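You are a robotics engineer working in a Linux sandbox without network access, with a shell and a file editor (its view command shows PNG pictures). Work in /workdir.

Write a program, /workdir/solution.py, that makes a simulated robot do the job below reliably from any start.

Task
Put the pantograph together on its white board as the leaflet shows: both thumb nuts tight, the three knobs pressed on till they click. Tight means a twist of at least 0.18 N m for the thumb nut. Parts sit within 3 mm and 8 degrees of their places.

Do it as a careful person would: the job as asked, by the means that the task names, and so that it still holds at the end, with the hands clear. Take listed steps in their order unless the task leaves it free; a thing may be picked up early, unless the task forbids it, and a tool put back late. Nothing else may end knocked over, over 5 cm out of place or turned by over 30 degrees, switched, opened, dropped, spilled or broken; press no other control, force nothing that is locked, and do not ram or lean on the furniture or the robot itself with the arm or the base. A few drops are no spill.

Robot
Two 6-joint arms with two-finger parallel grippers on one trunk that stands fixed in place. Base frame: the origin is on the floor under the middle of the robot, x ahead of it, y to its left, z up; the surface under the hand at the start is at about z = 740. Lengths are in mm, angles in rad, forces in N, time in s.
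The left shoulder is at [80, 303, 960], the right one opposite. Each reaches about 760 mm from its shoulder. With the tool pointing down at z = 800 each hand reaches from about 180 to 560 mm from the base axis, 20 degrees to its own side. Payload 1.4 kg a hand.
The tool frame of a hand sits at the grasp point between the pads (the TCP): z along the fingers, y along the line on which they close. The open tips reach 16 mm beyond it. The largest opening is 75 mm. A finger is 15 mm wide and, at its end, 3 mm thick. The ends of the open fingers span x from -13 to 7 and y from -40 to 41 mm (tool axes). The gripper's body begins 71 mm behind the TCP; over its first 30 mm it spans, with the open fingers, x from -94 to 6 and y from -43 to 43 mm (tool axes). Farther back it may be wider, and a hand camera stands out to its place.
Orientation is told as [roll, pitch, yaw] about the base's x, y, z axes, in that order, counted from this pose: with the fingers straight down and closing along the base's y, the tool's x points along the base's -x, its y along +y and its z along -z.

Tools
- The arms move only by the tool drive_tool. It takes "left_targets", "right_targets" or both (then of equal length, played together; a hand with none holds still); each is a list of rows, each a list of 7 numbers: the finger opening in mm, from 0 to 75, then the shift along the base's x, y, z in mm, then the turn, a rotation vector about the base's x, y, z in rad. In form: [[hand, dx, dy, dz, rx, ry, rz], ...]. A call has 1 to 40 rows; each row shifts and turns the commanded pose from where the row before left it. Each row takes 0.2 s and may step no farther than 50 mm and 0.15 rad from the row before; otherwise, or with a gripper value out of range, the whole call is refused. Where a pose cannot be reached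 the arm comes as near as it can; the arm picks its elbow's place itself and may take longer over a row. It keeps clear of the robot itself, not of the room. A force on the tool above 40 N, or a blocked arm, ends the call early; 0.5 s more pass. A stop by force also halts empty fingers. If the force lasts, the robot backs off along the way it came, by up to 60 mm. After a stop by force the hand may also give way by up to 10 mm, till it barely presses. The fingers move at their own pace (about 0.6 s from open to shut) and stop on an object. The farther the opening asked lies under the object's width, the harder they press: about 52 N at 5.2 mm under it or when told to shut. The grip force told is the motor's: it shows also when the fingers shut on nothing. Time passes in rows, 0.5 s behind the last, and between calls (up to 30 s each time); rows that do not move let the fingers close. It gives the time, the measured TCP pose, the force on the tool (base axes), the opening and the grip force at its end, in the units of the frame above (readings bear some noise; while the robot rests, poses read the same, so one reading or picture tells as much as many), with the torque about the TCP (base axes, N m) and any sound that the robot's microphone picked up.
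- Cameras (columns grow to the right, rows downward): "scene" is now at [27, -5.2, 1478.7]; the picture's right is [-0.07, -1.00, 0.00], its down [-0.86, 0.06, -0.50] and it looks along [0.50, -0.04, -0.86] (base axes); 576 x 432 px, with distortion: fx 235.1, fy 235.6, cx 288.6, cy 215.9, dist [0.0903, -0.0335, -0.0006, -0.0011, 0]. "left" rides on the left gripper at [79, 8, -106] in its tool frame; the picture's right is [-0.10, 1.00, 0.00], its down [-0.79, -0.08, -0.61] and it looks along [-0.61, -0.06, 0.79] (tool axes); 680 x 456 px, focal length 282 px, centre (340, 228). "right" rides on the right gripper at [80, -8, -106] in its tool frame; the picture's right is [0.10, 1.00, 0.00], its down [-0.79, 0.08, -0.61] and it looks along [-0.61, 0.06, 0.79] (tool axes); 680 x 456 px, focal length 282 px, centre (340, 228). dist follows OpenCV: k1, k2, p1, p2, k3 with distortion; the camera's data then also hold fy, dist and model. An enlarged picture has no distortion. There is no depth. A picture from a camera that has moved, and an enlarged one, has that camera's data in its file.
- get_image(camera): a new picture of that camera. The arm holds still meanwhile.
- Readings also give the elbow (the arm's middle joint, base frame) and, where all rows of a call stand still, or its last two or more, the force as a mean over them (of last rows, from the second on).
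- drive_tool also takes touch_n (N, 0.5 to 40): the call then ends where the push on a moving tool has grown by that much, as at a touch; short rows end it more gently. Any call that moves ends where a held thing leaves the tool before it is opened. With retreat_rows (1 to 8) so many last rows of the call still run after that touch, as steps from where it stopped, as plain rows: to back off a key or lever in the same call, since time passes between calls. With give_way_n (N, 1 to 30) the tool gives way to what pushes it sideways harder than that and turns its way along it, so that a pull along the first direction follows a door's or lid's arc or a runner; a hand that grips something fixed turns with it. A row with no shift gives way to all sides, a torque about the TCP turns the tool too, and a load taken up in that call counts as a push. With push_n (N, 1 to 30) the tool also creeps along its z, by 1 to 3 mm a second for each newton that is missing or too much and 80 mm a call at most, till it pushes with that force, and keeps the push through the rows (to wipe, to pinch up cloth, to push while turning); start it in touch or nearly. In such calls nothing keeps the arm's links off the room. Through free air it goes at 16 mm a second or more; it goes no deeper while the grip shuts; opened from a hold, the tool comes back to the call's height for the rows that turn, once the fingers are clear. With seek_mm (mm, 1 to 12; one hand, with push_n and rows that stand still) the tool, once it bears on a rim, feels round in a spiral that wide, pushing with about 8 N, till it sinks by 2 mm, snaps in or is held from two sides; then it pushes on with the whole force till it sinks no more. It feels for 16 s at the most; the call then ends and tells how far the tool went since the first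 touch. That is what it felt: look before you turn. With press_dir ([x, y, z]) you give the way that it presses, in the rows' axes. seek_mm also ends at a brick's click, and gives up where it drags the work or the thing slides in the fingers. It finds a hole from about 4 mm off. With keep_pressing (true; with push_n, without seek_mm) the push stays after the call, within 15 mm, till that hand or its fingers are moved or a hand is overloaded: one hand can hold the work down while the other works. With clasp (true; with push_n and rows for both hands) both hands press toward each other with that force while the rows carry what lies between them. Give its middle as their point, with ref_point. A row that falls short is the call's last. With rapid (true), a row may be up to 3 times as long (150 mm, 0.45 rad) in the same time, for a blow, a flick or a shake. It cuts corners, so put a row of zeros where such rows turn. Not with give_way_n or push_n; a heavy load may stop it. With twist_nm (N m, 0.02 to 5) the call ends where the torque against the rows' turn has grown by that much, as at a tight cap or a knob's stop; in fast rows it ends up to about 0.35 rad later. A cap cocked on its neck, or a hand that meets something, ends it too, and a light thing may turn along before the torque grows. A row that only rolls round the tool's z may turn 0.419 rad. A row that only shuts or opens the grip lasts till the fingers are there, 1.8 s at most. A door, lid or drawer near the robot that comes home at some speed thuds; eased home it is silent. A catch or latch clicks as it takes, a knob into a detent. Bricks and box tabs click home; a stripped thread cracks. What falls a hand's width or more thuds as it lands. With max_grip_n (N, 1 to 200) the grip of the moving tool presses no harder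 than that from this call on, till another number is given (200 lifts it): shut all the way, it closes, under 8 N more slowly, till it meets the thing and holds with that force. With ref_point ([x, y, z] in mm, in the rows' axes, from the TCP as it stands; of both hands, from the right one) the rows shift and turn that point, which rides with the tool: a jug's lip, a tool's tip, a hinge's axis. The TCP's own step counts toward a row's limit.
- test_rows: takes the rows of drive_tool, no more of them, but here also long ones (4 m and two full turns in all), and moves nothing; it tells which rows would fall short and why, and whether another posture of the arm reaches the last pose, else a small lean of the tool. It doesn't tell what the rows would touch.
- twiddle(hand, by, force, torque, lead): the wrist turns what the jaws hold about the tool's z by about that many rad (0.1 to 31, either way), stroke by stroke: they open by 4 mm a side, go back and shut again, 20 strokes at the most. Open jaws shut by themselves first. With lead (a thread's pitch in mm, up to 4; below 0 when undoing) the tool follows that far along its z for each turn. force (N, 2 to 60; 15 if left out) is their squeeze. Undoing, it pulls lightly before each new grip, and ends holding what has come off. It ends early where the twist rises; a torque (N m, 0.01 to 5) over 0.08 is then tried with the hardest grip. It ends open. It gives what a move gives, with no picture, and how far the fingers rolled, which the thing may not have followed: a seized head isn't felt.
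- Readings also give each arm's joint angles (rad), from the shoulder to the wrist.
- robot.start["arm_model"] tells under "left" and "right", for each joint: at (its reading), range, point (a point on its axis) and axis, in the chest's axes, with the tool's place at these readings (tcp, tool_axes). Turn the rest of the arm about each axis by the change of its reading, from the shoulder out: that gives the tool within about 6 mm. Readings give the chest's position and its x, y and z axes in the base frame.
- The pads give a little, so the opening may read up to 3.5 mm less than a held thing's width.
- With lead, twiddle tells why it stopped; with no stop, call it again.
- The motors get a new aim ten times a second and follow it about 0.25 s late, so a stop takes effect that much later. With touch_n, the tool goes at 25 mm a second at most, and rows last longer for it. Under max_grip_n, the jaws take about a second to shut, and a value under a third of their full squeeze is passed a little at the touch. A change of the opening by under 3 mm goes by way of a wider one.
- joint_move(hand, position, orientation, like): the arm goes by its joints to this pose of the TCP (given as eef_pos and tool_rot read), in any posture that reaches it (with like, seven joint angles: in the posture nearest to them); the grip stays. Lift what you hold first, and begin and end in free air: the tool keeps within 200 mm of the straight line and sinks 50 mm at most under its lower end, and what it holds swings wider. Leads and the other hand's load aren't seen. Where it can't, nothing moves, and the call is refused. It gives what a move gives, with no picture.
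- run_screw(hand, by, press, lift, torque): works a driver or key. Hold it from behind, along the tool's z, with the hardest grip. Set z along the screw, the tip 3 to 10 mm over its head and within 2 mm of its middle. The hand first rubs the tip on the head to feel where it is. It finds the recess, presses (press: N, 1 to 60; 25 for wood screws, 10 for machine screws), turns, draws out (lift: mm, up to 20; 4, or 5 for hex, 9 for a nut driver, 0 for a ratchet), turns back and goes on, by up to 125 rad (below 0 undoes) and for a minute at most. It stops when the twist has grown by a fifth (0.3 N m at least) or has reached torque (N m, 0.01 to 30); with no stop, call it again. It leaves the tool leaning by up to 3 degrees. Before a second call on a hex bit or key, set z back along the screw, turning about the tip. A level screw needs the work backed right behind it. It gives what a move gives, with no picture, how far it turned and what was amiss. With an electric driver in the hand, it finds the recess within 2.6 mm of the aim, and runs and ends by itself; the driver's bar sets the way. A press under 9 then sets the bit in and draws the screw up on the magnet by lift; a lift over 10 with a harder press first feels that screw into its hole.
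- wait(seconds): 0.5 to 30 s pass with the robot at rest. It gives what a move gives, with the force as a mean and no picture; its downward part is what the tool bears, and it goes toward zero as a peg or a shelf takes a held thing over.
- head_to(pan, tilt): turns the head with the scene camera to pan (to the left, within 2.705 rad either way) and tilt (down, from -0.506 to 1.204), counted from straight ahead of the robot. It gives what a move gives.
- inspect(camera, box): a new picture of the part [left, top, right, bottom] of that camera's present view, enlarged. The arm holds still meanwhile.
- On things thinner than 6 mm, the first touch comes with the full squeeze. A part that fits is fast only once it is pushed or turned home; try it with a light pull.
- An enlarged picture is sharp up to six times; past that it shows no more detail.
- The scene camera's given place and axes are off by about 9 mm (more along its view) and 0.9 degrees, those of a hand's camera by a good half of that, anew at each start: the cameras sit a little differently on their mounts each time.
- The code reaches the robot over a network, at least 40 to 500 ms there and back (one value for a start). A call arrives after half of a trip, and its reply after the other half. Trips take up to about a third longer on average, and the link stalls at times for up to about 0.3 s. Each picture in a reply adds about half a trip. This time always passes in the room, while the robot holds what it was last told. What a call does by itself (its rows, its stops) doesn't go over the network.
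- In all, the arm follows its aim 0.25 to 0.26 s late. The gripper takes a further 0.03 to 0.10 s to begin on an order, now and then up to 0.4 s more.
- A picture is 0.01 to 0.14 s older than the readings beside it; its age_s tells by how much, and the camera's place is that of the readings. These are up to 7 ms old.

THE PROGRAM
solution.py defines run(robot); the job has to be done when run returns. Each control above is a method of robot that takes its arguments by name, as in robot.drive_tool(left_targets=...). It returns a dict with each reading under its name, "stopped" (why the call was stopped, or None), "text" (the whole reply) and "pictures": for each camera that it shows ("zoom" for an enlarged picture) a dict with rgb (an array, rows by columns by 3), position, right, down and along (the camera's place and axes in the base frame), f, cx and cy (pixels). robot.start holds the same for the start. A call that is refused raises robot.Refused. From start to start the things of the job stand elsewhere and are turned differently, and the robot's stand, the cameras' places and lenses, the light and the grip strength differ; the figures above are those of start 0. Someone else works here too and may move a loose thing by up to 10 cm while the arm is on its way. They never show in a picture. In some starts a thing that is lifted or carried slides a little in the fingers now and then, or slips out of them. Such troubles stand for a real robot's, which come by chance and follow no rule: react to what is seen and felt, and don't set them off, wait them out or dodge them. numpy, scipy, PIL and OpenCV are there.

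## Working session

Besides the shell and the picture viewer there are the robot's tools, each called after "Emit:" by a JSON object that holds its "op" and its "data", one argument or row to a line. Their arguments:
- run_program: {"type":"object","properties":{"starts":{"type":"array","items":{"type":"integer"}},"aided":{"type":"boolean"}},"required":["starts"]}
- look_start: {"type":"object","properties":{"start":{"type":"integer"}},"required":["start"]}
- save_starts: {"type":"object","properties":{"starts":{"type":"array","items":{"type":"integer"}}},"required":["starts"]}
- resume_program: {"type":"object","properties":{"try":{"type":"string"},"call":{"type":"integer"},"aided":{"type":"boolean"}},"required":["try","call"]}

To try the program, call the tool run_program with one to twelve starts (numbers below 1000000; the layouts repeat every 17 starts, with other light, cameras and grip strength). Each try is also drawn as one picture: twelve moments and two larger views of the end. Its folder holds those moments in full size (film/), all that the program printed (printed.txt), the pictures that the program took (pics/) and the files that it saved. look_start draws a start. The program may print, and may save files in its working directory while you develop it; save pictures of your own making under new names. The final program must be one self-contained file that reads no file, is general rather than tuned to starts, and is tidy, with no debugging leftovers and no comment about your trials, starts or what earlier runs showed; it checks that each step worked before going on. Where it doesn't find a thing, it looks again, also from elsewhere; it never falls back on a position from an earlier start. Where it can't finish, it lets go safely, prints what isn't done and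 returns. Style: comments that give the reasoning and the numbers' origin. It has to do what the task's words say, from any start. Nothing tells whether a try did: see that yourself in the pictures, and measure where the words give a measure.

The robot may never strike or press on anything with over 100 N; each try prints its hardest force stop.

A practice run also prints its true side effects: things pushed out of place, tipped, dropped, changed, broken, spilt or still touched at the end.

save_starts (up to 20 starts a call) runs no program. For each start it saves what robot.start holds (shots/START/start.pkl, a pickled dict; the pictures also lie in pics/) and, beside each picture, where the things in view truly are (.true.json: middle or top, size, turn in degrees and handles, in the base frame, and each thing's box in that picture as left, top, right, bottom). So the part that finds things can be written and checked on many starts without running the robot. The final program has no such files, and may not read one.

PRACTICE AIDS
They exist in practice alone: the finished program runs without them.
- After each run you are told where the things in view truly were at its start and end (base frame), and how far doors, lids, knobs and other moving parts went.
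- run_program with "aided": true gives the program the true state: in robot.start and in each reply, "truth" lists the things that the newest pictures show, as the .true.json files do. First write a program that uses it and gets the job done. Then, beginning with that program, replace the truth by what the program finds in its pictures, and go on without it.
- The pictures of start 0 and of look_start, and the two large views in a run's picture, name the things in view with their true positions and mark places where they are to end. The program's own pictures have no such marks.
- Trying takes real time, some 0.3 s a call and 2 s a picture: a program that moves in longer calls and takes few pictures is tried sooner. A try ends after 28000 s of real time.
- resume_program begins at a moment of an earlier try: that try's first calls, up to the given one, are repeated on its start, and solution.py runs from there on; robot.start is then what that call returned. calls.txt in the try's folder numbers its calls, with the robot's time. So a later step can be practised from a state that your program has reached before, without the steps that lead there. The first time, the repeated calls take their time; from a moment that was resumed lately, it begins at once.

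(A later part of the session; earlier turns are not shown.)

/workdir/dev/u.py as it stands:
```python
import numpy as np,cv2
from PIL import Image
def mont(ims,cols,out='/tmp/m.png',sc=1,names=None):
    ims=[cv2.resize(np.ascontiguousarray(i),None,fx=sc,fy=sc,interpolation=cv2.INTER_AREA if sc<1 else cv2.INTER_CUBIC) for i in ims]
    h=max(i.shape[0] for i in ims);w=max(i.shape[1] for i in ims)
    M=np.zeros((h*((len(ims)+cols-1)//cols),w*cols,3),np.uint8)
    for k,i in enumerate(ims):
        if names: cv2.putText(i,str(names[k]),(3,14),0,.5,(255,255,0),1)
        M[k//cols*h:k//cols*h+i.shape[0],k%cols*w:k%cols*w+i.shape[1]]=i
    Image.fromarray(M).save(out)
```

```bash
cd /workdir/dev; wc -l p*.py ck.py harness.py g0.py; cat mk.sh; ls /workdir/runs
```

```text
  105 p1_geom.py
   80 p2_solid.py
  100 p3_parts.py
  194 p4_vision.py
  280 p5_arm.py
  161 p6_hand.py
  153 p7_scene.py
  110 p8_plan.py
  225 p9_job.py
  150 pa_job.py
   25 ck.py
   48 harness.py
   52 g0.py
 1683 total
#!/bin/bash
# usage: mk.sh ["python lines"]
cd /workdir/dev; (cat p[1-9a-f]_*.py ck.py; echo "$1"; cat harness.py) > ../solution.py; python3 -c "import ast;ast.parse(open('../solution.py').read())"; date
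002_start0
003_start0
004_start0
004_start3
005_start0
005_start10
005_start12
005_start3
005_start7
006_start3
007_start0
007_start20
007_start3
008_start1
009_start0
009_start17
010_start0
010_start3
011_start0
011_start1
011_start12
011_start14
012_start12
012_start14
013_start11
014_start0
015_start0
016_start0
```

```bash
cd /workdir/dev; cat p1_geom.py p2_solid.py p3_parts.py
```

```text
"""Put the pantograph together on its white board, in the order of the leaflet.

The arms are soft and their readings are degrees off, while the parts fit to a millimetre. So all
is done by sight: the outlines of known shapes (board, fingers, parts) are fitted to the pictures.
The board serves as the target on which each arm is calibrated, and as the frame of all places:
origin in the middle of its top, x away from the robot, y to the left, z up. Lengths are in mm.
"""
import copy
from itertools import islice
from operator import itemgetter

import cv2
import numpy as np
from scipy.spatial import ConvexHull
from scipy.spatial.transform import Rotation

cv2.setNumThreads(1)
inv = np.linalg.inv
norm = np.linalg.norm


class Trouble(Exception):
    """A step did not work; the message says what was seen or felt."""


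# ---------------------------------------------------------------------------------------------
# Poses (4 x 4 matrices)
# ---------------------------------------------------------------------------------------------

DOWN = np.diag([-1.0, 1.0, -1.0])       # the tool's axes with the fingers straight down


def rot(vector):
    return cv2.Rodrigues(np.asarray(vector, float))[0]


def rotvec(R):
    return Rotation.from_matrix(R).as_rotvec()


def from_axes(*axes):
    """The rotation nearest to three rounded axes."""
    return Rotation.from_matrix(np.transpose(axes)).as_matrix()


def pose(p=(0, 0, 0), R=None):
    T = np.eye(4)
    T[:3, 3] = p
    if R is not None:
        T[:3, :3] = R
    return T


def upright(p, yaw=0.0):
    return pose(p, rot([0, 0, yaw]))


def apply(T, points):
    return np.asarray(points, float) @ T[:3, :3].T + T[:3, 3]


def moved(T, twist):
    """T shifted by twist[:3] and turned about its own origin by twist[3:], in the world's axes."""
    return pose(T[:3, 3] + twist[:3], rot(twist[3:]) @ T[:3, :3])


def gap(T, goal):
    """The twist that takes T to goal."""
    return np.r_[goal[:3, 3] - T[:3, 3], rotvec(goal[:3, :3] @ T[:3, :3].T)]


def raised(T, height):
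    return pose([0, 0, height]) @ T


def yaw_of(T):
    return np.arctan2(T[1, 0], T[0, 0])


def tilt_of(T):
    return np.arccos(np.clip(T[2, 2], -1, 1))


def wrap(angle, period=2 * np.pi):
    return (angle + period / 2) % period - period / 2


def dot(a, b):
    return (a * b).sum(-1)


def turn(axis, angle, v):
    """The vectors v turned about a unit axis (Rodrigues)."""
    c, s = np.cos(angle)[..., None], np.sin(angle)[..., None]
    return v * c + np.cross(axis, v) * s + axis * dot(axis, v)[..., None] * (1 - c)


def angle_about(axis, a, b):
    return np.arctan2(dot(axis, np.cross(a, b)), dot(a, b) - dot(axis, a) * dot(axis, b))


def unit(v):
    return v / (norm(v, axis=-1, keepdims=True) + 1e-12)


# ---------------------------------------------------------------------------------------------
# Shapes
# ---------------------------------------------------------------------------------------------

# How a material differs from all that may lie behind it, as weights on the step of log R, G, B
# across its outline. A step of logarithms is blind to exposure and colour cast. Steel mirrors its
# surroundings, so any step counts for it.
STEP = {
    "white": (0.5, 0, 0.5), "wood": (0.3, 0, -1), "dark": (-0.3, -0.4, -0.3), "hole": (-0.6, -0.4, 0),
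    "red": (1, -1, 0), "blue": (-1, 0, 1), "orange": (1, -0.5, -0.5), "brass": (0.4, 0.6, -1), "any": (0, 0, 0),
}


class Solid:
    """A convex piece of a body. Without a colour it only hides other things."""

    def __init__(self, points, colour=None, spacing=1.2):
        self.points = np.asarray(points, float)
        self.colour, self.spacing = colour, spacing
        self.centre = self.points.mean(0)
        self.radius = norm(self.points - self.centre, axis=1).max()
        hull = ConvexHull(self.points)
        self.hides = hull.volume > 0.02 * hull.area         # a mere marking hides nothing
        self.faces = hull.equations
        self.planes = np.unique(self.faces.round(3), axis=0)
        face, corner = np.nonzero(hull.neighbors > np.arange(len(self.faces))[:, None])
        self.between = np.c_[face, hull.neighbors[face, corner]]
        self.ends = [self.points[hull.simplices[face, (corner + k) % 3]] for k in (1, 2)]

    def outline(self, eye):
        """Points of the outline seen from eye, and the outward normals of the cone of sight."""
        facing = (self.faces[:, :3] @ eye + self.faces[:, 3] > 0)[self.between]
        rim = facing[:, 0] != facing[:, 1]
        a, b = self.ends[0][rim], self.ends[1][rim]
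        if not len(a):
            return a, a
        across = unit(np.cross(self.centre - eye, [0.31, 0.53, 0.79]))
        middle = (a + b) / 2 - self.centre
        order = np.argsort(np.arctan2(middle @ across, middle @ unit(np.cross(across, self.centre - eye))))
        a, b = a[order], b[order]
        length = norm(b - a, axis=1)
        end = np.cumsum(length)
        s = np.arange(self.spacing / 2, end[-1], self.spacing)
        i = np.searchsorted(end, s)
        points = b[i] + (a[i] - b[i]) * ((end[i] - s) / length[i])[:, None]
        normals = unit(np.cross(points - eye, b[i] - a[i]))
        return points, normals * np.sign(((points - self.centre) * normals).sum(1))[:, None]

    def covers(self, points, eye):
        """Which of the points lie in or behind this solid."""
        ray = eye - points
        along = np.clip(((self.centre - points) * ray).sum(1) / (ray * ray).sum(1), 0, 1)
        near = norm(points + along[:, None] * ray - self.centre, axis=1) < self.radius
        if near.any():
            height = points[near] @ self.planes[:, :3].T + self.planes[:, 3]
            rise = ray[near] @ self.planes[:, :3].T + 1e-9
            t = -height / rise
            near[near] = np.where(rise < 0, t, 0).max(1) < np.where(rise > 0, t, 1).min(1)
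        return near


def lathe(profile, colour, spacing=1.2, at=(0, 0)):
    """A turned solid from its (radius, height) pairs."""
    a = np.linspace(0, 2 * np.pi, 36, endpoint=False)
    ring = np.c_[np.cos(a), np.sin(a)] * 1.0025             # the polygon's mean radius is then 1
    return Solid(np.vstack([np.c_[ring * r + at, np.full(36, z)] for r, z in profile]), colour, spacing)


def disc(radius, z, colour, spacing=1.2, at=(0, 0)):
    """A round marking on top of a solid: its upper rim, or the mouth of a hole."""
    return lathe([(radius, z), (radius, z + 0.02)], colour, spacing, at)


def box(half_x, half_y, z0, z1, colour, spacing=1.2, at=(0, 0), bevel=0.0):
    half = np.array([half_x, half_y, (z1 - z0) / 2])
    signs = np.array([(x, y, z) for x in (-1, 1) for y in (-1, 1) for z in (-1, 1)])
    points = np.vstack([signs * (half - bevel * (1 - axis)) for axis in np.eye(3)])
    return Solid(np.unique(points, axis=0) + [*at, (z0 + z1) / 2], colour, spacing)


# The sizes of the kit and of the gripper are measured ones (outlines fitted to close pictures).
TABLE = -14.0                           # the board is 14 thick
TABLE_HEIGHT = 740.0                    # the same in the base frame, as the task tells it
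RAILS = TABLE + 12                      # the top of the rest on which the bars lie
STEP_X, STEP_Y = 94.43, 77.82           # from one joint of the pantograph to the next
HOLE_PITCH = np.hypot(STEP_X, STEP_Y)
JOINT = {name: np.array([-88.05 + i * STEP_X, j * STEP_Y]) for name, i, j in [
    ("anchor", 0, 2), ("near", 0, 0), ("lead", 0, -2), ("left", 1, 1), ("right", 1, -1), ("far", 2, 0)]}
POCKETS = ("far", "left", "right", "near")
FOOT_TOP, BAR_THICK = 20.0, 9.0
LOWER_TOP, UPPER_TOP = FOOT_TOP + BAR_THICK, FOOT_TOP + 2 * BAR_THICK


def pin(z0, z1, tip, at=(0, 0)):
    """A steel pin, 8 thick, that tapers to the radius tip."""
    return [lathe([(4, z0), (4, z1 - 2.8), (2.6 + 0.35 * tip, z1 - 1.4), (tip, z1)], "any", at=at),
            disc(tip, z1, "any", at=at)]


def foot(colour, height, tip):
    return [box(11, 11, 0, FOOT_TOP, colour, 0.8, bevel=0.9)] + pin(FOOT_TOP, height, tip)


def knob(radius, colour):
    return [lathe([(radius, 0), (radius, 15.7), (0.85 * radius, 17.4), (0.5 * radius, 17.9), (0.1, 18)], colour, 0.6)]


def bar(holes):
    return ([box(holes[-1] + 13.8, 10, 0, BAR_THICK, "orange", 2.0, bevel=0.2)]
            + [disc(4.6, BAR_THICK, "hole", 0.8, (x, 0)) for x in holes])


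BOARD = ([box(135, 195, -0.02, 0, "white", 4)]
         + [box(16.6, 16.6, 0, 5.6, "wood", 2, JOINT[name]) for name in POCKETS]
         + [lathe([(15.8, 0), (15.8, 5.2)], "dark", 2, JOINT["anchor"]),
            lathe([(10.8, 5.2), (10.8, FOOT_TOP)], "dark", 2, JOINT["anchor"])]
         + pin(FOOT_TOP, 40, 2.4, JOINT["anchor"]))

SHAPE = {
    "pivot foot": foot("red", 49, 2.4),
    "threaded foot": foot("blue", 50, 3.0),
    "long bar": bar([-HOLE_PITCH, 0, HOLE_PITCH]),
    "short bar": bar([-HOLE_PITCH / 2, HOLE_PITCH / 2]),
    "thumb nut": [lathe([(12.9, 4.2), (13.45, 5), (13.45, 15.2), (12.55, 16)], "brass"),
                  disc(12.55, 16, "any", 0.8), disc(4.33, 16, "hole", 0.6)],
    "pivot knob": knob(10, "red"),
    "anchor knob": knob(13.5, "dark"),
    "lead holder": [lathe([(1, 0), (4, 8), (4, 38)], "any"), lathe([(8, 38), (8, 58)], "any"),
                    disc(8, 58, "any", 0.8)] + pin(58, 71, 2.4),
    "ring weight": [lathe([(13, 0), (13, 10)], "any"), disc(13, 10, "any", 0.8), disc(4.5, 10, "any", 0.6)],
    "holder block": [box(20, 20, 0, 44, "orange", 2.0, bevel=0.3)],
    # An A3 sheet that leans back by 30 degrees, as a flight of steps; its origin is on its lower edge.
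    "leaflet": [box(5, 212, 0, 5 + 1.73 * (x + 5), None, at=(x, 0)) for x in range(0, 160, 10)],
}
SHEET = [Solid([(x + dx, y, z) for x, z in [(0, 3), (149, 260)] for y in (-210, 210) for dx in (0, 1)], "white", 8)]
ROUND = 36              # a thing looks the same in so many turns about its axis; this stands for any


class Thing:
    """A thing on the table, with its pose T; placed tells that it is part of the pantograph by now."""

    def __init__(self, kind, T, placed=False):
        self.kind, self.T, self.solids, self.placed = kind, T, SHAPE[kind], placed
        self.points = np.vstack([solid.points for solid in self.solids])
        self.turns = 2 if "bar" in kind else 4 if "foot" in kind or "block" in kind else ROUND
        self.middle = (self.points.min(0) + self.points.max(0)) / 2

    @property
    def centre(self):
        return apply(self.T, self.middle)


def finger(side, y=0.0):
    """One finger in the tool's frame: a blade with a straight front edge that thickens toward its root."""
    sections = []
    for z, front, thick in [(16, 4.3, 1.7), (15.5, 5.5, 2.1), (14, 6.1, 2.2), (6, 6.2, 3.6), (-2, 6.3, 4.9),
                            (-10, 6.4, 6.5), (-18, 6.5, 8.6), (-28, 6.6, 12.5), (-40, 7, 18), (-63, 7, 30)]:
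        inner, back = 0.037 * (16 - z) - 0.1, -6 - 0.87 * (16 - z)
        sections.append([(x, side * (y + t), z) for x in (front, back) for t in (inner, thick)])
    return [Solid(np.vstack(sections[a:b + 1]), "dark" if b < 8 else None, 0.8)
            for a, b in [(0, 3), (3, 4), (4, 5), (5, 6), (6, 7), (7, 8), (8, 9)]]


FINGERS = {side: finger(side) for side in (-1, 1)}
PALM = [box(52, 56, -120, -59, None, at=(-43, 0))]
CAMERA_CASE = Solid([(x, y, z) for x, z in [(91, -97), (106, -117), (82, -135), (67, -115)] for y in (-25, 25)])
HULL = np.vstack([PALM[0].points, CAMERA_CASE.points, [(x, y, 16) for x in (-6, 6) for y in (-20, 20)]])
# The robot stops its gripper 11 mm short of the plate that bears the arms, and of their pedestals.
# These are the plate (base frame) and the corners of the gripper that count, as test_rows tells them.
PLATE = [box(158.5, 430, 796, 854, None)]
SKIN = np.vstack([np.linspace(a, b, 8) * (1, side, 1) for side in (-1, 1) for a, b in [
    ((-98, 57, -52), (3, 58, -56)), ((3, 58, -56), (2, 40, -5)), ((2, 40, -5), (2, 38, 13)),
    ((3, 12, -72), (55, 12, -77)), ((55, 12, -77), (97, 17, -123))]])


def gripper(T, width):
    """The gripper as bodies that hide things."""
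    return [(PALM, T)] + [(FINGERS[side], T @ pose([0, side * width / 2, 0])) for side in (-1, 1)]
```

```bash
cd /workdir/dev; cat p4_vision.py p5_arm.py
```

```text
# ---------------------------------------------------------------------------------------------
# Fitting shapes to pictures
# ---------------------------------------------------------------------------------------------

class Picture:
    """A picture without distortion, with the pose of its camera (x right, y down, z ahead)."""

    def __init__(self, data, camera):
        self.rgb, self.f, self.camera = data["rgb"], data["f"], camera
        self.centre = np.array([data["cx"], data["cy"]]) - 0.5      # pixels' middles are whole numbers
        self.size = np.array(self.rgb.shape[1::-1])

    def placed(self, camera):
        """The same picture with its camera given in another frame."""
        other = copy.copy(self)
        other.camera = camera
        return other

    def project(self, points):
        """Pixels and depths of points."""
        local = (points - self.camera[:3, 3]) @ self.camera[:3, :3]
        return local[..., :2] / np.maximum(local[..., 2:], 1) * self.f + self.centre, local[..., 2]

    def holds(self, points, margin=4):
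        pixels, depth = self.project(points)
        return (depth > 20) & (pixels > margin).all(-1) & (pixels < self.size - 1 - margin).all(-1)

    def on_plane(self, pixels, z):
        """Where the rays through these pixels reach the height z."""
        rays = np.c_[(pixels - self.centre) / self.f, np.ones(len(pixels))] @ self.camera[:3, :3].T
        return self.camera[:3, 3] + rays * ((z - self.camera[2, 3]) / rays[:, 2:])

    def blurred(self, sigma):
        return cv2.GaussianBlur(self.rgb.astype(np.float32), (0, 0), sigma)


def told_camera(data):
    """The pose of a camera in the base frame, as the robot tells it."""
    return pose(data["position"], from_axes(data["right"], data["down"], data["along"]))


def sample(image, pixels):
    return cv2.remap(image, pixels.astype(np.float32), None, cv2.INTER_LINEAR, borderMode=cv2.BORDER_REPLICATE)


def hidden(points, eye, bodies):
    """Which points cannot be seen from eye for the bodies, given as (solids, pose) pairs."""
    covered = np.zeros(len(points), bool)
    for solids, T in bodies:
        back = inv(T)
        local, local_eye = apply(back, points), apply(back, eye)
        for solid in solids:
            if solid.hides:
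                covered |= solid.covers(local, local_eye)
    return covered


class Edges:
    """The outline of a body that one picture should show."""

    def __init__(self, picture, solids, T, others):
        self.picture = picture
        eye = picture.camera[:3, 3]
        local_eye = apply(inv(T), eye)
        drawn = [solid for solid in solids if solid.colour]
        outlines = [solid.outline(local_eye) for solid in drawn]
        points, normals = (np.vstack(column) for column in zip(*outlines))
        colours = np.repeat([solid.colour for solid in drawn], [len(o[0]) for o in outlines])
        keep = picture.holds(apply(T, points))
        points, normals, colours = points[keep], normals[keep], colours[keep]
        world, outward = apply(T, points), normals @ T[:3, :3].T
        ahead = unit(eye - world)
        # An edge counts if no other piece of the body hides it, no other body comes within 2 px
        # of it, and no piece of the same colour lies behind it.
        margin = outward * (0.3 + 2 * picture.project(world)[1] / picture.f)[:, None]
        beside = np.vstack([world + margin + 2.5 * ahead, world - margin + 2.5 * ahead])
        lost = hidden(world + 0.1 * outward + 0.6 * ahead, eye, [(solids, T)])
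        lost |= hidden(beside, eye, others).reshape(2, -1).any(0)
        dark = colours == "dark"
        lost[dark] |= hidden((world + 0.5 * outward - 100 * ahead)[dark], eye,
                             [([solid for solid in drawn if solid.colour == "dark"], T)])
        self.points, self.normals = points[~lost], normals[~lost]
        self.steps = np.array([STEP[colour] for colour in colours[~lost]], np.float32)

    def linear(self, T):
        """Pixels, their outward directions, and how far a twist of T moves them that way."""
        world, normals = apply(T, self.points), self.normals @ T[:3, :3].T
        pixels, depth = self.picture.project(world)
        line = (normals @ self.picture.camera[:3, :3])[:, :2]
        gain = normals * (self.picture.f / np.maximum(depth * norm(line, axis=1), 1))[:, None]
        return pixels, unit(line), np.c_[gain, np.cross(world - T[:3, 3], gain)]

    @staticmethod
    def contrast(inside, outside, steps):
        step = np.log((inside + 12) / (outside + 12))       # 12 grey levels keep dark noise down
        return np.where(steps.any(-1), (step * steps).sum(-1), 0.5 * norm(step, axis=-1))

    def rate(self, T, twists, reach):
        """For each twist of T, how well the colours reach px to both sides of the outline agree."""
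        some = slice(None, None, len(self.points) // 120 + 1)
        outward = self.linear(T)[1][some] * reach
        turns = Rotation.from_rotvec(twists[:, 3:]).as_matrix() @ T[:3, :3]
        world = self.points[some] @ turns.transpose(0, 2, 1) + (T[:3, 3] + twists[:, :3])[:, None]
        pixels = self.picture.project(world)[0]
        image = self.picture.blurred(min(reach / 2, 3))
        contrast = self.contrast(sample(image, pixels - outward), sample(image, pixels + outward), self.steps[some])
        return np.tanh(contrast / 0.35).clip(-0.2, 1).mean(1) * len(self.points)

    def search(self, T, reach):
        """For each point the offset (px) of the best edge within reach, its worth (0 to 1), its row of gains."""
        pixels, outward, gains = self.linear(T)
        s = np.arange(-int(reach) - 3, int(reach) + 4)
        lines = pixels[:, None] + outward[:, None] * s[None, :, None]
        along = (outward[:, ::-1] * [1.5, -1.5])[:, None]
        image = self.picture.blurred(0.7)
        profile = sum(sample(image, lines + k * along) for k in (-1, 0, 1)) / 3
        slope = norm(profile[:, 2:] - profile[:, :-2], axis=2)
        before, here, after = slope[:, :-2], slope[:, 1:-1], slope[:, 2:]
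        contrast = self.contrast(profile[:, :-4], profile[:, 4:], self.steps[:, None])
        worth = np.tanh(np.maximum(contrast - 0.03, 0) / 0.15) * (here >= before) * (here > after)
        offset = s[2:-2] + 0.5 * (before - after) / np.minimum(before - 2 * here + after, -1e-6)
        best = (worth * np.exp(-0.5 * (s[2:-2] / reach) ** 2)).argmax(1)
        rows = np.arange(len(best))
        return offset[rows, best] * (worth[rows, best] > 0), worth[rows, best], gains


class Fit:
    """The pose T of a body, fitted to pictures.

    guess is trusted as far as spread says: standard deviations of a twist, or a matrix whose
    columns are such twists. others are the bodies that may hide it. support is the share of its
    visible outline on which an edge was found, count the number of points of that outline, and
    doubt the standard deviations that remain.
    """

    def __init__(self, pictures, solids, guess, spread, others=()):
        self.spread = np.diag(spread) if np.ndim(spread) == 1 else spread
        self.T, self.guess, self.support, self.count = guess, guess, 0.0, 0
        self.doubt = norm(self.spread, axis=1)
        self.x = np.zeros(self.spread.shape[1])             # the answer in units of the spread
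        for stage in (self.roughly, self.finely, self.finely):
            edges = [Edges(picture, solids, self.T, others) for picture in pictures]
            self.edges = [e for e in edges if len(e.points)]
            if sum(len(e.points) for e in self.edges) < 12:
                self.support = 0.0
                break
            stage()

    def take(self, x):
        self.x, self.T = x, moved(self.guess, self.spread @ x)

    def roughly(self):
        """Draw poses at random, ever closer round the best ones, till they agree to a pixel or two."""
        random = np.random.default_rng(0)
        gains = np.vstack([e.linear(self.guess)[2] for e in self.edges]) @ self.spread
        best, scatter = np.zeros((1, len(self.x))), np.eye(len(self.x)) * 1.2
        for _ in range(7):
            blur = np.sqrt(((gains @ scatter) ** 2).sum(1).mean())
            if blur < 1.2:
                break
            draws = best[random.integers(len(best), size=500)] + random.normal(size=(500, len(self.x))) @ scatter.T
            draws = np.vstack([best, draws])
            reach = np.clip(blur / 3, 1.5, 20)
            score = sum(e.rate(self.guess, draws @ self.spread.T, reach) for e in self.edges) / len(gains)
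            best = draws[np.argsort(0.002 * (draws ** 2).sum(1) - score)[:14]]
            scatter = np.linalg.cholesky(0.5 * np.cov(best.T) + 0.04 * scatter @ scatter.T)
        self.take(best[0])

    def finely(self):
        """Robust least squares on the nearest edges."""
        for reach in (5, 2.5) if self.count == 0 else (2.5,):
            offset, worth, gains = (np.concatenate(c) for c in zip(*(e.search(self.T, reach) for e in self.edges)))
            # The shapes are true to about 0.1 mm, an edge is found to about 0.3 px.
            noise = np.hypot(0.3, 0.1 * norm(gains[:, :3], axis=1))
            A, step = gains @ self.spread, np.zeros(len(self.x))
            for width in (reach / 2, reach / 4, 0, 0):
                miss = (offset - A @ step) / np.maximum(width, noise)
                weight = worth / (1 + miss ** 2) / (2 * noise) ** 2     # neighbours err alike: count one in four
                normal = A.T @ (A * weight[:, None]) + np.eye(len(step))
                step = np.linalg.solve(normal, A.T @ (weight * offset) - self.x)
            self.take(self.x + step)
        self.found = (worth > 0.15) & (abs(offset - A @ step) < 2.5 * noise)
        self.support, self.count = self.found.mean(), len(offset)
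        self.covariance = self.spread @ inv(normal) @ self.spread.T
        self.doubt = np.sqrt(np.diag(self.covariance))


def spread_about(T, frame, deviations):
    """The spread of T if it shifts along and turns about the axes of another frame."""
    axes = frame[:3, :3]
    lever = np.cross(axes.T, T[:3, 3] - frame[:3, 3]).T
    return np.block([[axes, lever], [np.zeros((3, 3)), axes]]) * deviations


# ---------------------------------------------------------------------------------------------
# An arm
# ---------------------------------------------------------------------------------------------

PINCH = 10.0                            # things are held this far beyond the TCP, 6 from the tips
JOINTS = [0, 1, 3, 4, 5, 6]             # the readings list a seventh joint that these arms lack
STIFFNESS = np.array([80, 80, 80, 10, 10, 10.0])        # N m per rad: the told torque over the lag
LAG = np.array([4, 12, 5, 5, 5, 6]) / 1000              # rad by which friction holds a joint back
QUIVER = np.array([20, 36, -30, 22, 20, 22]) / 1000     # rad that surely break a joint loose
# How far the readings may be off: the joints' zeros (rad), their give under the arm's weight
# (rad per N m), the fingers on the wrist (mm, rad), and the base as seen from the board (mm).
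ERROR_SIZES = np.r_[0.02, 0.025, 0.025, 0.06, 0.06, 0.06, 0, 0.001, 0.001, 0.006, 0.006, 0,
                    [1.5] * 3, [0.008] * 3, 15, 15, 4]
USUAL_GIVE = np.array([0, 1.3, 0.8, 11, 11, 0]) / 1000
PLAY = np.array([2, 1, 1, 2, 2.5, 2.5]) / 1000          # rad of a joint that no model foretells


class Chain:
    """The kinematics of an arm as the robot tells them, in the base frame."""

    def __init__(self, start, side):
        model = start["arm_model"][side]
        chest = pose(start["chest position"], from_axes(*start["chest axes"]))
        self.at, self.limits, points, axes = (np.array(model[key])[JOINTS] for key in ("at", "range", "point", "axis"))
        self.points, self.axes = apply(chest, points), unit(axes) @ chest[:3, :3].T
        self.tool = chest @ pose(model["tcp"], from_axes(*model["tool_axes"]))
        self.upper, self.fore = np.diff(self.points[1:4], axis=0)
        self.bend = angle_about(self.axes[2], self.upper, self.fore)
        self.limits[2, 0] = self.at[2] - self.bend + 0.3        # a straighter arm does not come to rest

    def forward(self, q):
        """The tool's pose, its Jacobian, and the torques of the arm's weight (guessed masses)."""
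        T, points, axes = np.eye(4), np.zeros((6, 3)), np.zeros((6, 3))
        for i, (point, axis) in enumerate(zip(self.points, self.axes)):
            points[i], axes[i] = apply(T, point), T[:3, :3] @ axis
            R = rot(axis * (q[i] - self.at[i]))
            T = T @ pose(point - R @ point, R)
        T = T @ self.tool
        centres = np.vstack([(points[:-1] + points[1:]) / 2, apply(T, [-35, 0, -100])])
        levers = np.triu([[0, 1.3, 1.0, 0.45, 0.4, 0.7]] * 6)[..., None] * (centres - points[:, None])
        load = dot(axes, np.cross(levers.sum(1), [0, 0, -9.81e-3]))
        return T, np.vstack([np.cross(axes, T[:3, 3] - points).T, axes.T]), load

    def inverse(self, T):
        """The joint angles for one pose or an array of them.

        The first joint swings a plane in which the next three bend, and the last two axes cross
        in it. Beyond the reach the elbow comes out straight, which is outside its limits.
        """
        p, (up, pitch, _, _, side, roll) = self.points, self.axes
        move = T @ inv(self.tool)
        R = move[..., :3, :3]
        wrist = p[5] + roll * dot(roll, p[4] - p[5])
        goal = R @ wrist + move[..., :3, 3] - p[0]
        swing = angle_about(up, wrist - p[0], goal)
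        goal, new_roll, rolled_side = (turn(up, -swing, v) for v in (goal, R @ roll, R @ side))
        new_side = unit(np.cross(pitch, new_roll)) * np.sign(dot(side, np.cross(pitch, roll)))
        nod = angle_about(pitch, side, new_side)
        span = goal + p[0] - turn(pitch, nod, wrist - p[3]) - p[1]
        a, b = norm(self.upper), norm(self.fore)
        elbow = np.arccos(np.clip((dot(span, span) - a * a - b * b) / (2 * a * b), -1, 1)) - self.bend
        shoulder = angle_about(pitch, self.upper + turn(pitch, elbow, self.fore), span)
        return self.at + np.stack([swing, shoulder, elbow, nod - shoulder - elbow,
                                   angle_about(new_side, turn(pitch, nod, roll), new_roll),
                                   angle_about(new_roll, new_side, rolled_side)], -1)

    def margin(self, q):
        """How far the joints are from their nearest limit."""
        return np.minimum(q - self.limits[:, 0], self.limits[:, 1] - q).min(-1)

    def room(self, q):
        """How much nearer the robot would let the gripper come to its own body."""
        points = apply(self.forward(q)[0], SKIN)
        plate = norm(points - points.clip(PLATE[0].points.min(0), PLATE[0].points.max(0)), axis=1)
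        pedestal = norm(points - np.minimum(self.points[0], points + [np.inf, np.inf, 0]), axis=1) - 39
        return min(plate.min(), pedestal.min(), norm(points - self.points[1], axis=1).min() - 44) - 11


class Arm:
    """An arm that learns from sightings where its fingers truly are, and brings them to a pose."""

    def __init__(self, robot, side):
        self.robot, self.side, self.chain = robot, side, Chain(robot.start, side)
        self.sightings, self.opening, self.clicks = [], 75.0, 0
        self.told_base = pose([-400, 0, TABLE - TABLE_HEIGHT])       # any frame on the table does till the board is found
        self.set_errors(np.zeros(len(ERROR_SIZES)))
        self.take_over(robot.start)

    # The model of the errors

    def set_errors(self, errors):
        self.errors = errors
        self.forget_place()
        self.zeros, give, shift, twist, stand = np.split(errors * ERROR_SIZES, [6, 12, 15, 18])
        self.give, self.tip, self.base = give + USUAL_GIVE, pose(shift, rot(twist)), pose(stand) @ self.told_base

    def forget_place(self):
        """Drop the corrections (of the joints, of the position) that hold only where they were seen."""
        self.local, self.drift = np.zeros(6), np.zeros(3)

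    def model(self, q):
        """The true pose at the readings q, and its derivatives by the errors (the Jacobian first)."""
        load = self.chain.forward(q + self.zeros)[2]
        T, jacobian, _ = self.chain.forward(q + self.zeros + self.give * load + self.local)
        T = pose(self.drift) @ self.base @ T @ self.tip
        jacobian = np.kron(np.eye(2), self.base[:3, :3]) @ jacobian
        return T, np.c_[jacobian, jacobian * load, np.kron(np.eye(2), T[:3, :3]), np.eye(6, 3)]

    def refit(self, rounds):
        """Least squares of the errors on all sightings; once there are enough, odd ones count less."""
        self.forget_place()
        for _ in range(rounds):
            normal, pull = np.eye(len(self.errors)), -self.errors
            for q, T, blur in self.sightings:
                expected, slopes = self.model(q)
                play = slopes[:, :6] * PLAY
                miss, weight, A = gap(expected, T), inv(blur + play @ play.T), slopes * ERROR_SIZES
                if len(self.sightings) > 6:
                    weight = weight / (1 + miss @ weight @ miss / 25)
                normal, pull = normal + A.T @ weight @ A, pull + A.T @ weight @ miss
            self.set_errors(self.errors + np.linalg.solve(normal, pull))

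    def learn(self, seen, covariance):
        """Take in that the fingers are now seen at this pose."""
        self.sightings.append((self.q, seen, covariance))
        self.refit(3 if len(self.sightings) < 6 else 1)
        # What the model still misses here is put down to the joints, till the arm travels on.
        expected, slopes = self.model(self.q)
        play = slopes[:, :6] * 2 * PLAY
        self.local = 2 * PLAY * (play.T @ np.linalg.solve(covariance + play @ play.T, gap(expected, seen)))

    def roughly(self, T):
        """The readings for one true pose or an array of them, but for the give."""
        return self.chain.inverse(inv(pose(self.drift) @ self.base) @ T @ inv(self.tip)) - self.zeros

    def margin(self, T):
        return self.chain.margin(self.roughly(T))

    def joints_for(self, T):
        """The readings for a true pose, which is moved ahead if it lies too near the robot's body."""
        q = self.roughly(T)
        while self.chain.room(q) < 6:
            T = pose([3, 0, 0]) @ T
            q = self.roughly(T)
        if self.chain.margin(q) < -0.08:
            raise Trouble(f"the {self.side} arm cannot reach {T[:3, 3].round()}")
        for _ in range(2):
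            now, slopes = self.model(q)
            q = q + np.linalg.solve(slopes[:, :6], gap(now, T))
        return q.clip(self.chain.limits[:, 0] + 0.005, self.chain.limits[:, 1] - 0.005)

    # Readings

    def reading(self, name):
        return np.array(self.reply[f"{self.side}_{name}"])

    @property
    def q(self):
        return self.reading("joint angles")[JOINTS]

    @property
    def T(self):
        return self.model(self.q)[0]

    def take_over(self, reply):
        """Go on from a reply after which the commanded pose is the measured one."""
        self.reply = reply
        self.command = self.chain.forward(self.q)[0]

    # Moves

    def drive(self, aims, **options):
        """Send the joints through these aims, one a row. Returns whether nothing stopped them."""
        rows = []
        for q in aims:
            command = self.chain.forward(q)[0]
            step, self.command = gap(self.command, command), command
            pieces = int(max(norm(step[:3]) / 49, norm(step[3:]) / 0.148)) + 1      # a row's limits
            rows += [[float(self.opening), *(step / pieces).tolist()]] * pieces
        for first in range(0, len(rows), 40):
            self.reply = self.robot.drive_tool(**{f"{self.side}_targets": rows[first:first + 40]}, **options)
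            self.clicks += any(sound in str(self.reply.get("heard")) for sound in ("click", "snap"))
            if self.reply["stopped"] or "out of reach" in self.reply["text"]:
                self.take_over(self.reply)
                return False
        return True

    @property
    def aim(self):
        return self.chain.inverse(self.command)

    def lead(self, q, way):
        """What to add to the aims so that friction does not bend a move of the fingers along way."""
        rates = np.linalg.solve(self.model(q)[1][:, :6], np.r_[unit(np.asarray(way, float)), 0, 0, 0])
        return LAG * np.tanh(rates / 0.001)

    def bearing_down(self, q, force):
        """What to add to the aims so that the soft joints press straight down, and not sideways."""
        T, slopes = self.model(q)
        down = np.array([0, 0, -force / 1000])
        return np.r_[down, np.cross(PINCH * T[:3, 2], down)] @ slopes[:, :6] / STIFFNESS

    def rise(self, height):
        """Go straight up."""
        start, count = self.T, int(height / 5) + 2
        aims = [self.joints_for(raised(start, z)) for z in np.linspace(0, height, count)]
        self.drive(aims + self.lead(self.q, [0, 0, 1]))

    def settle(self, q, within=None, tries=4, way=()):
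        """Come to rest at the joint angles q, in free air.

        Friction stops the joints millimetres short. A quiver that dies away leaves each near the
        middle of its dead band, and what then remains is taken to be an offset of the command.
        The shoulder, which bears the whole arm, stays the least sure. It mostly moves the fingers
        up and down, which lower() sees to, so its share of the miss is not counted.
        """
        for _ in range(tries):
            if not self.drive([*way, *(q + QUIVER * (-1) ** k * (1 - k / 13) for k in range(14))]):
                raise Trouble(self.reply["stopped"] or f"the {self.side} arm came too near the robot's body")
            way, miss = (), self.aside(q)
            self.trim(q)
            if abs(miss[2]) < 6 and (within is None or norm(miss * [1, 1, 0, 30, 30, 80]) < within):
                break

    def trim(self, q):
        """Put most of what the joints miss of their aim q down to an offset of the command."""
        self.command = self.chain.forward(q + 0.6 * (self.q - q))[0]

    def aside(self, q):
        """How far the fingers are from their pose at q: in height, and sideways once the shoulder has made that good."""
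        jacobian = self.model(q)[1][:, :6]
        miss = jacobian @ (self.q - q)
        return miss - jacobian[:, 1] * [1, 1, 0, 1, 1, 1] * miss[2] / jacobian[2, 1]

    def hover(self, entry, height):
        """The joint angles from which the shoulder alone swings the fingers down to entry."""
        q = self.joints_for(entry)
        return q + np.eye(6)[1] * height / self.model(q)[1][2, 1]

    def lower(self, goal, force=2.0, entry=None, within=0.8):
        """Go down to goal in short steps, bearing down with at most that force; returns the height left.

        Above the height entry, if given, only the shoulder moves, as in hover().
        """
        lever = -self.model(self.q)[1][2, 1]
        spare = 0.6 * LAG[1]        # the shoulder may need this much more before anything is touched
        extra, left = 0.0, self.T[2, 3] - goal[2, 3]
        while left > within and extra < spare + force * lever / 1000 / STIFFNESS[1]:
            floor = entry if entry is not None and left > entry else 0
            height = max(0, min(left - 3, max(floor + 6, left - 15)))
            if entry is not None and left > entry:
                aim = self.hover(raised(goal, entry), height - entry) + np.eye(6)[1] * LAG[1]
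            else:
                aim = self.joints_for(raised(goal, height))
                aim += self.lead(aim, [0, 0, -1])
            aim += self.bearing_down(aim, max(extra - spare, 0) * 1000 * STIFFNESS[1] / lever)
            aim[1] += min(extra, spare)
            if not self.drive(np.linspace(self.aim, aim, int((left - height) / 3) + 3)[1:]):
                break
            left = self.T[2, 3] - goal[2, 3]
            extra += np.clip(0.8 * (left - height) / lever, -0.008, 0.008) + 0.002 * (left - height > 0.5)
        return self.T[2, 3] - goal[2, 3]

    def wiggle(self, radius, yaw):
        """Keep pressing, and go round in a spiral out to that radius and back, turning to and fro."""
        s = np.linspace(0, 1, 29)[1:]
        size, angle = abs(np.sin(np.pi * s)) ** 0.7, 8 * np.pi * s
        twists = size * [radius * np.cos(angle), radius * np.sin(angle), 0 * s, 0 * s, 0 * s, yaw * np.sin(1.4 * angle)]
        self.drive(self.aim + np.linalg.solve(self.model(self.q)[1][:, :6], twists).T)

    def relax(self):
        """Stop pressing on whatever the hand touches."""
        self.drive(np.linspace(self.aim, self.q, 4)[1:])

    def grip(self, opening):
        """Move the fingers; a row of nothing else lasts till they are there."""
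        self.opening = opening
        self.reply = self.robot.drive_tool(**{f"{self.side}_targets": [[float(opening), 0, 0, 0, 0, 0, 0]] * 2})
```

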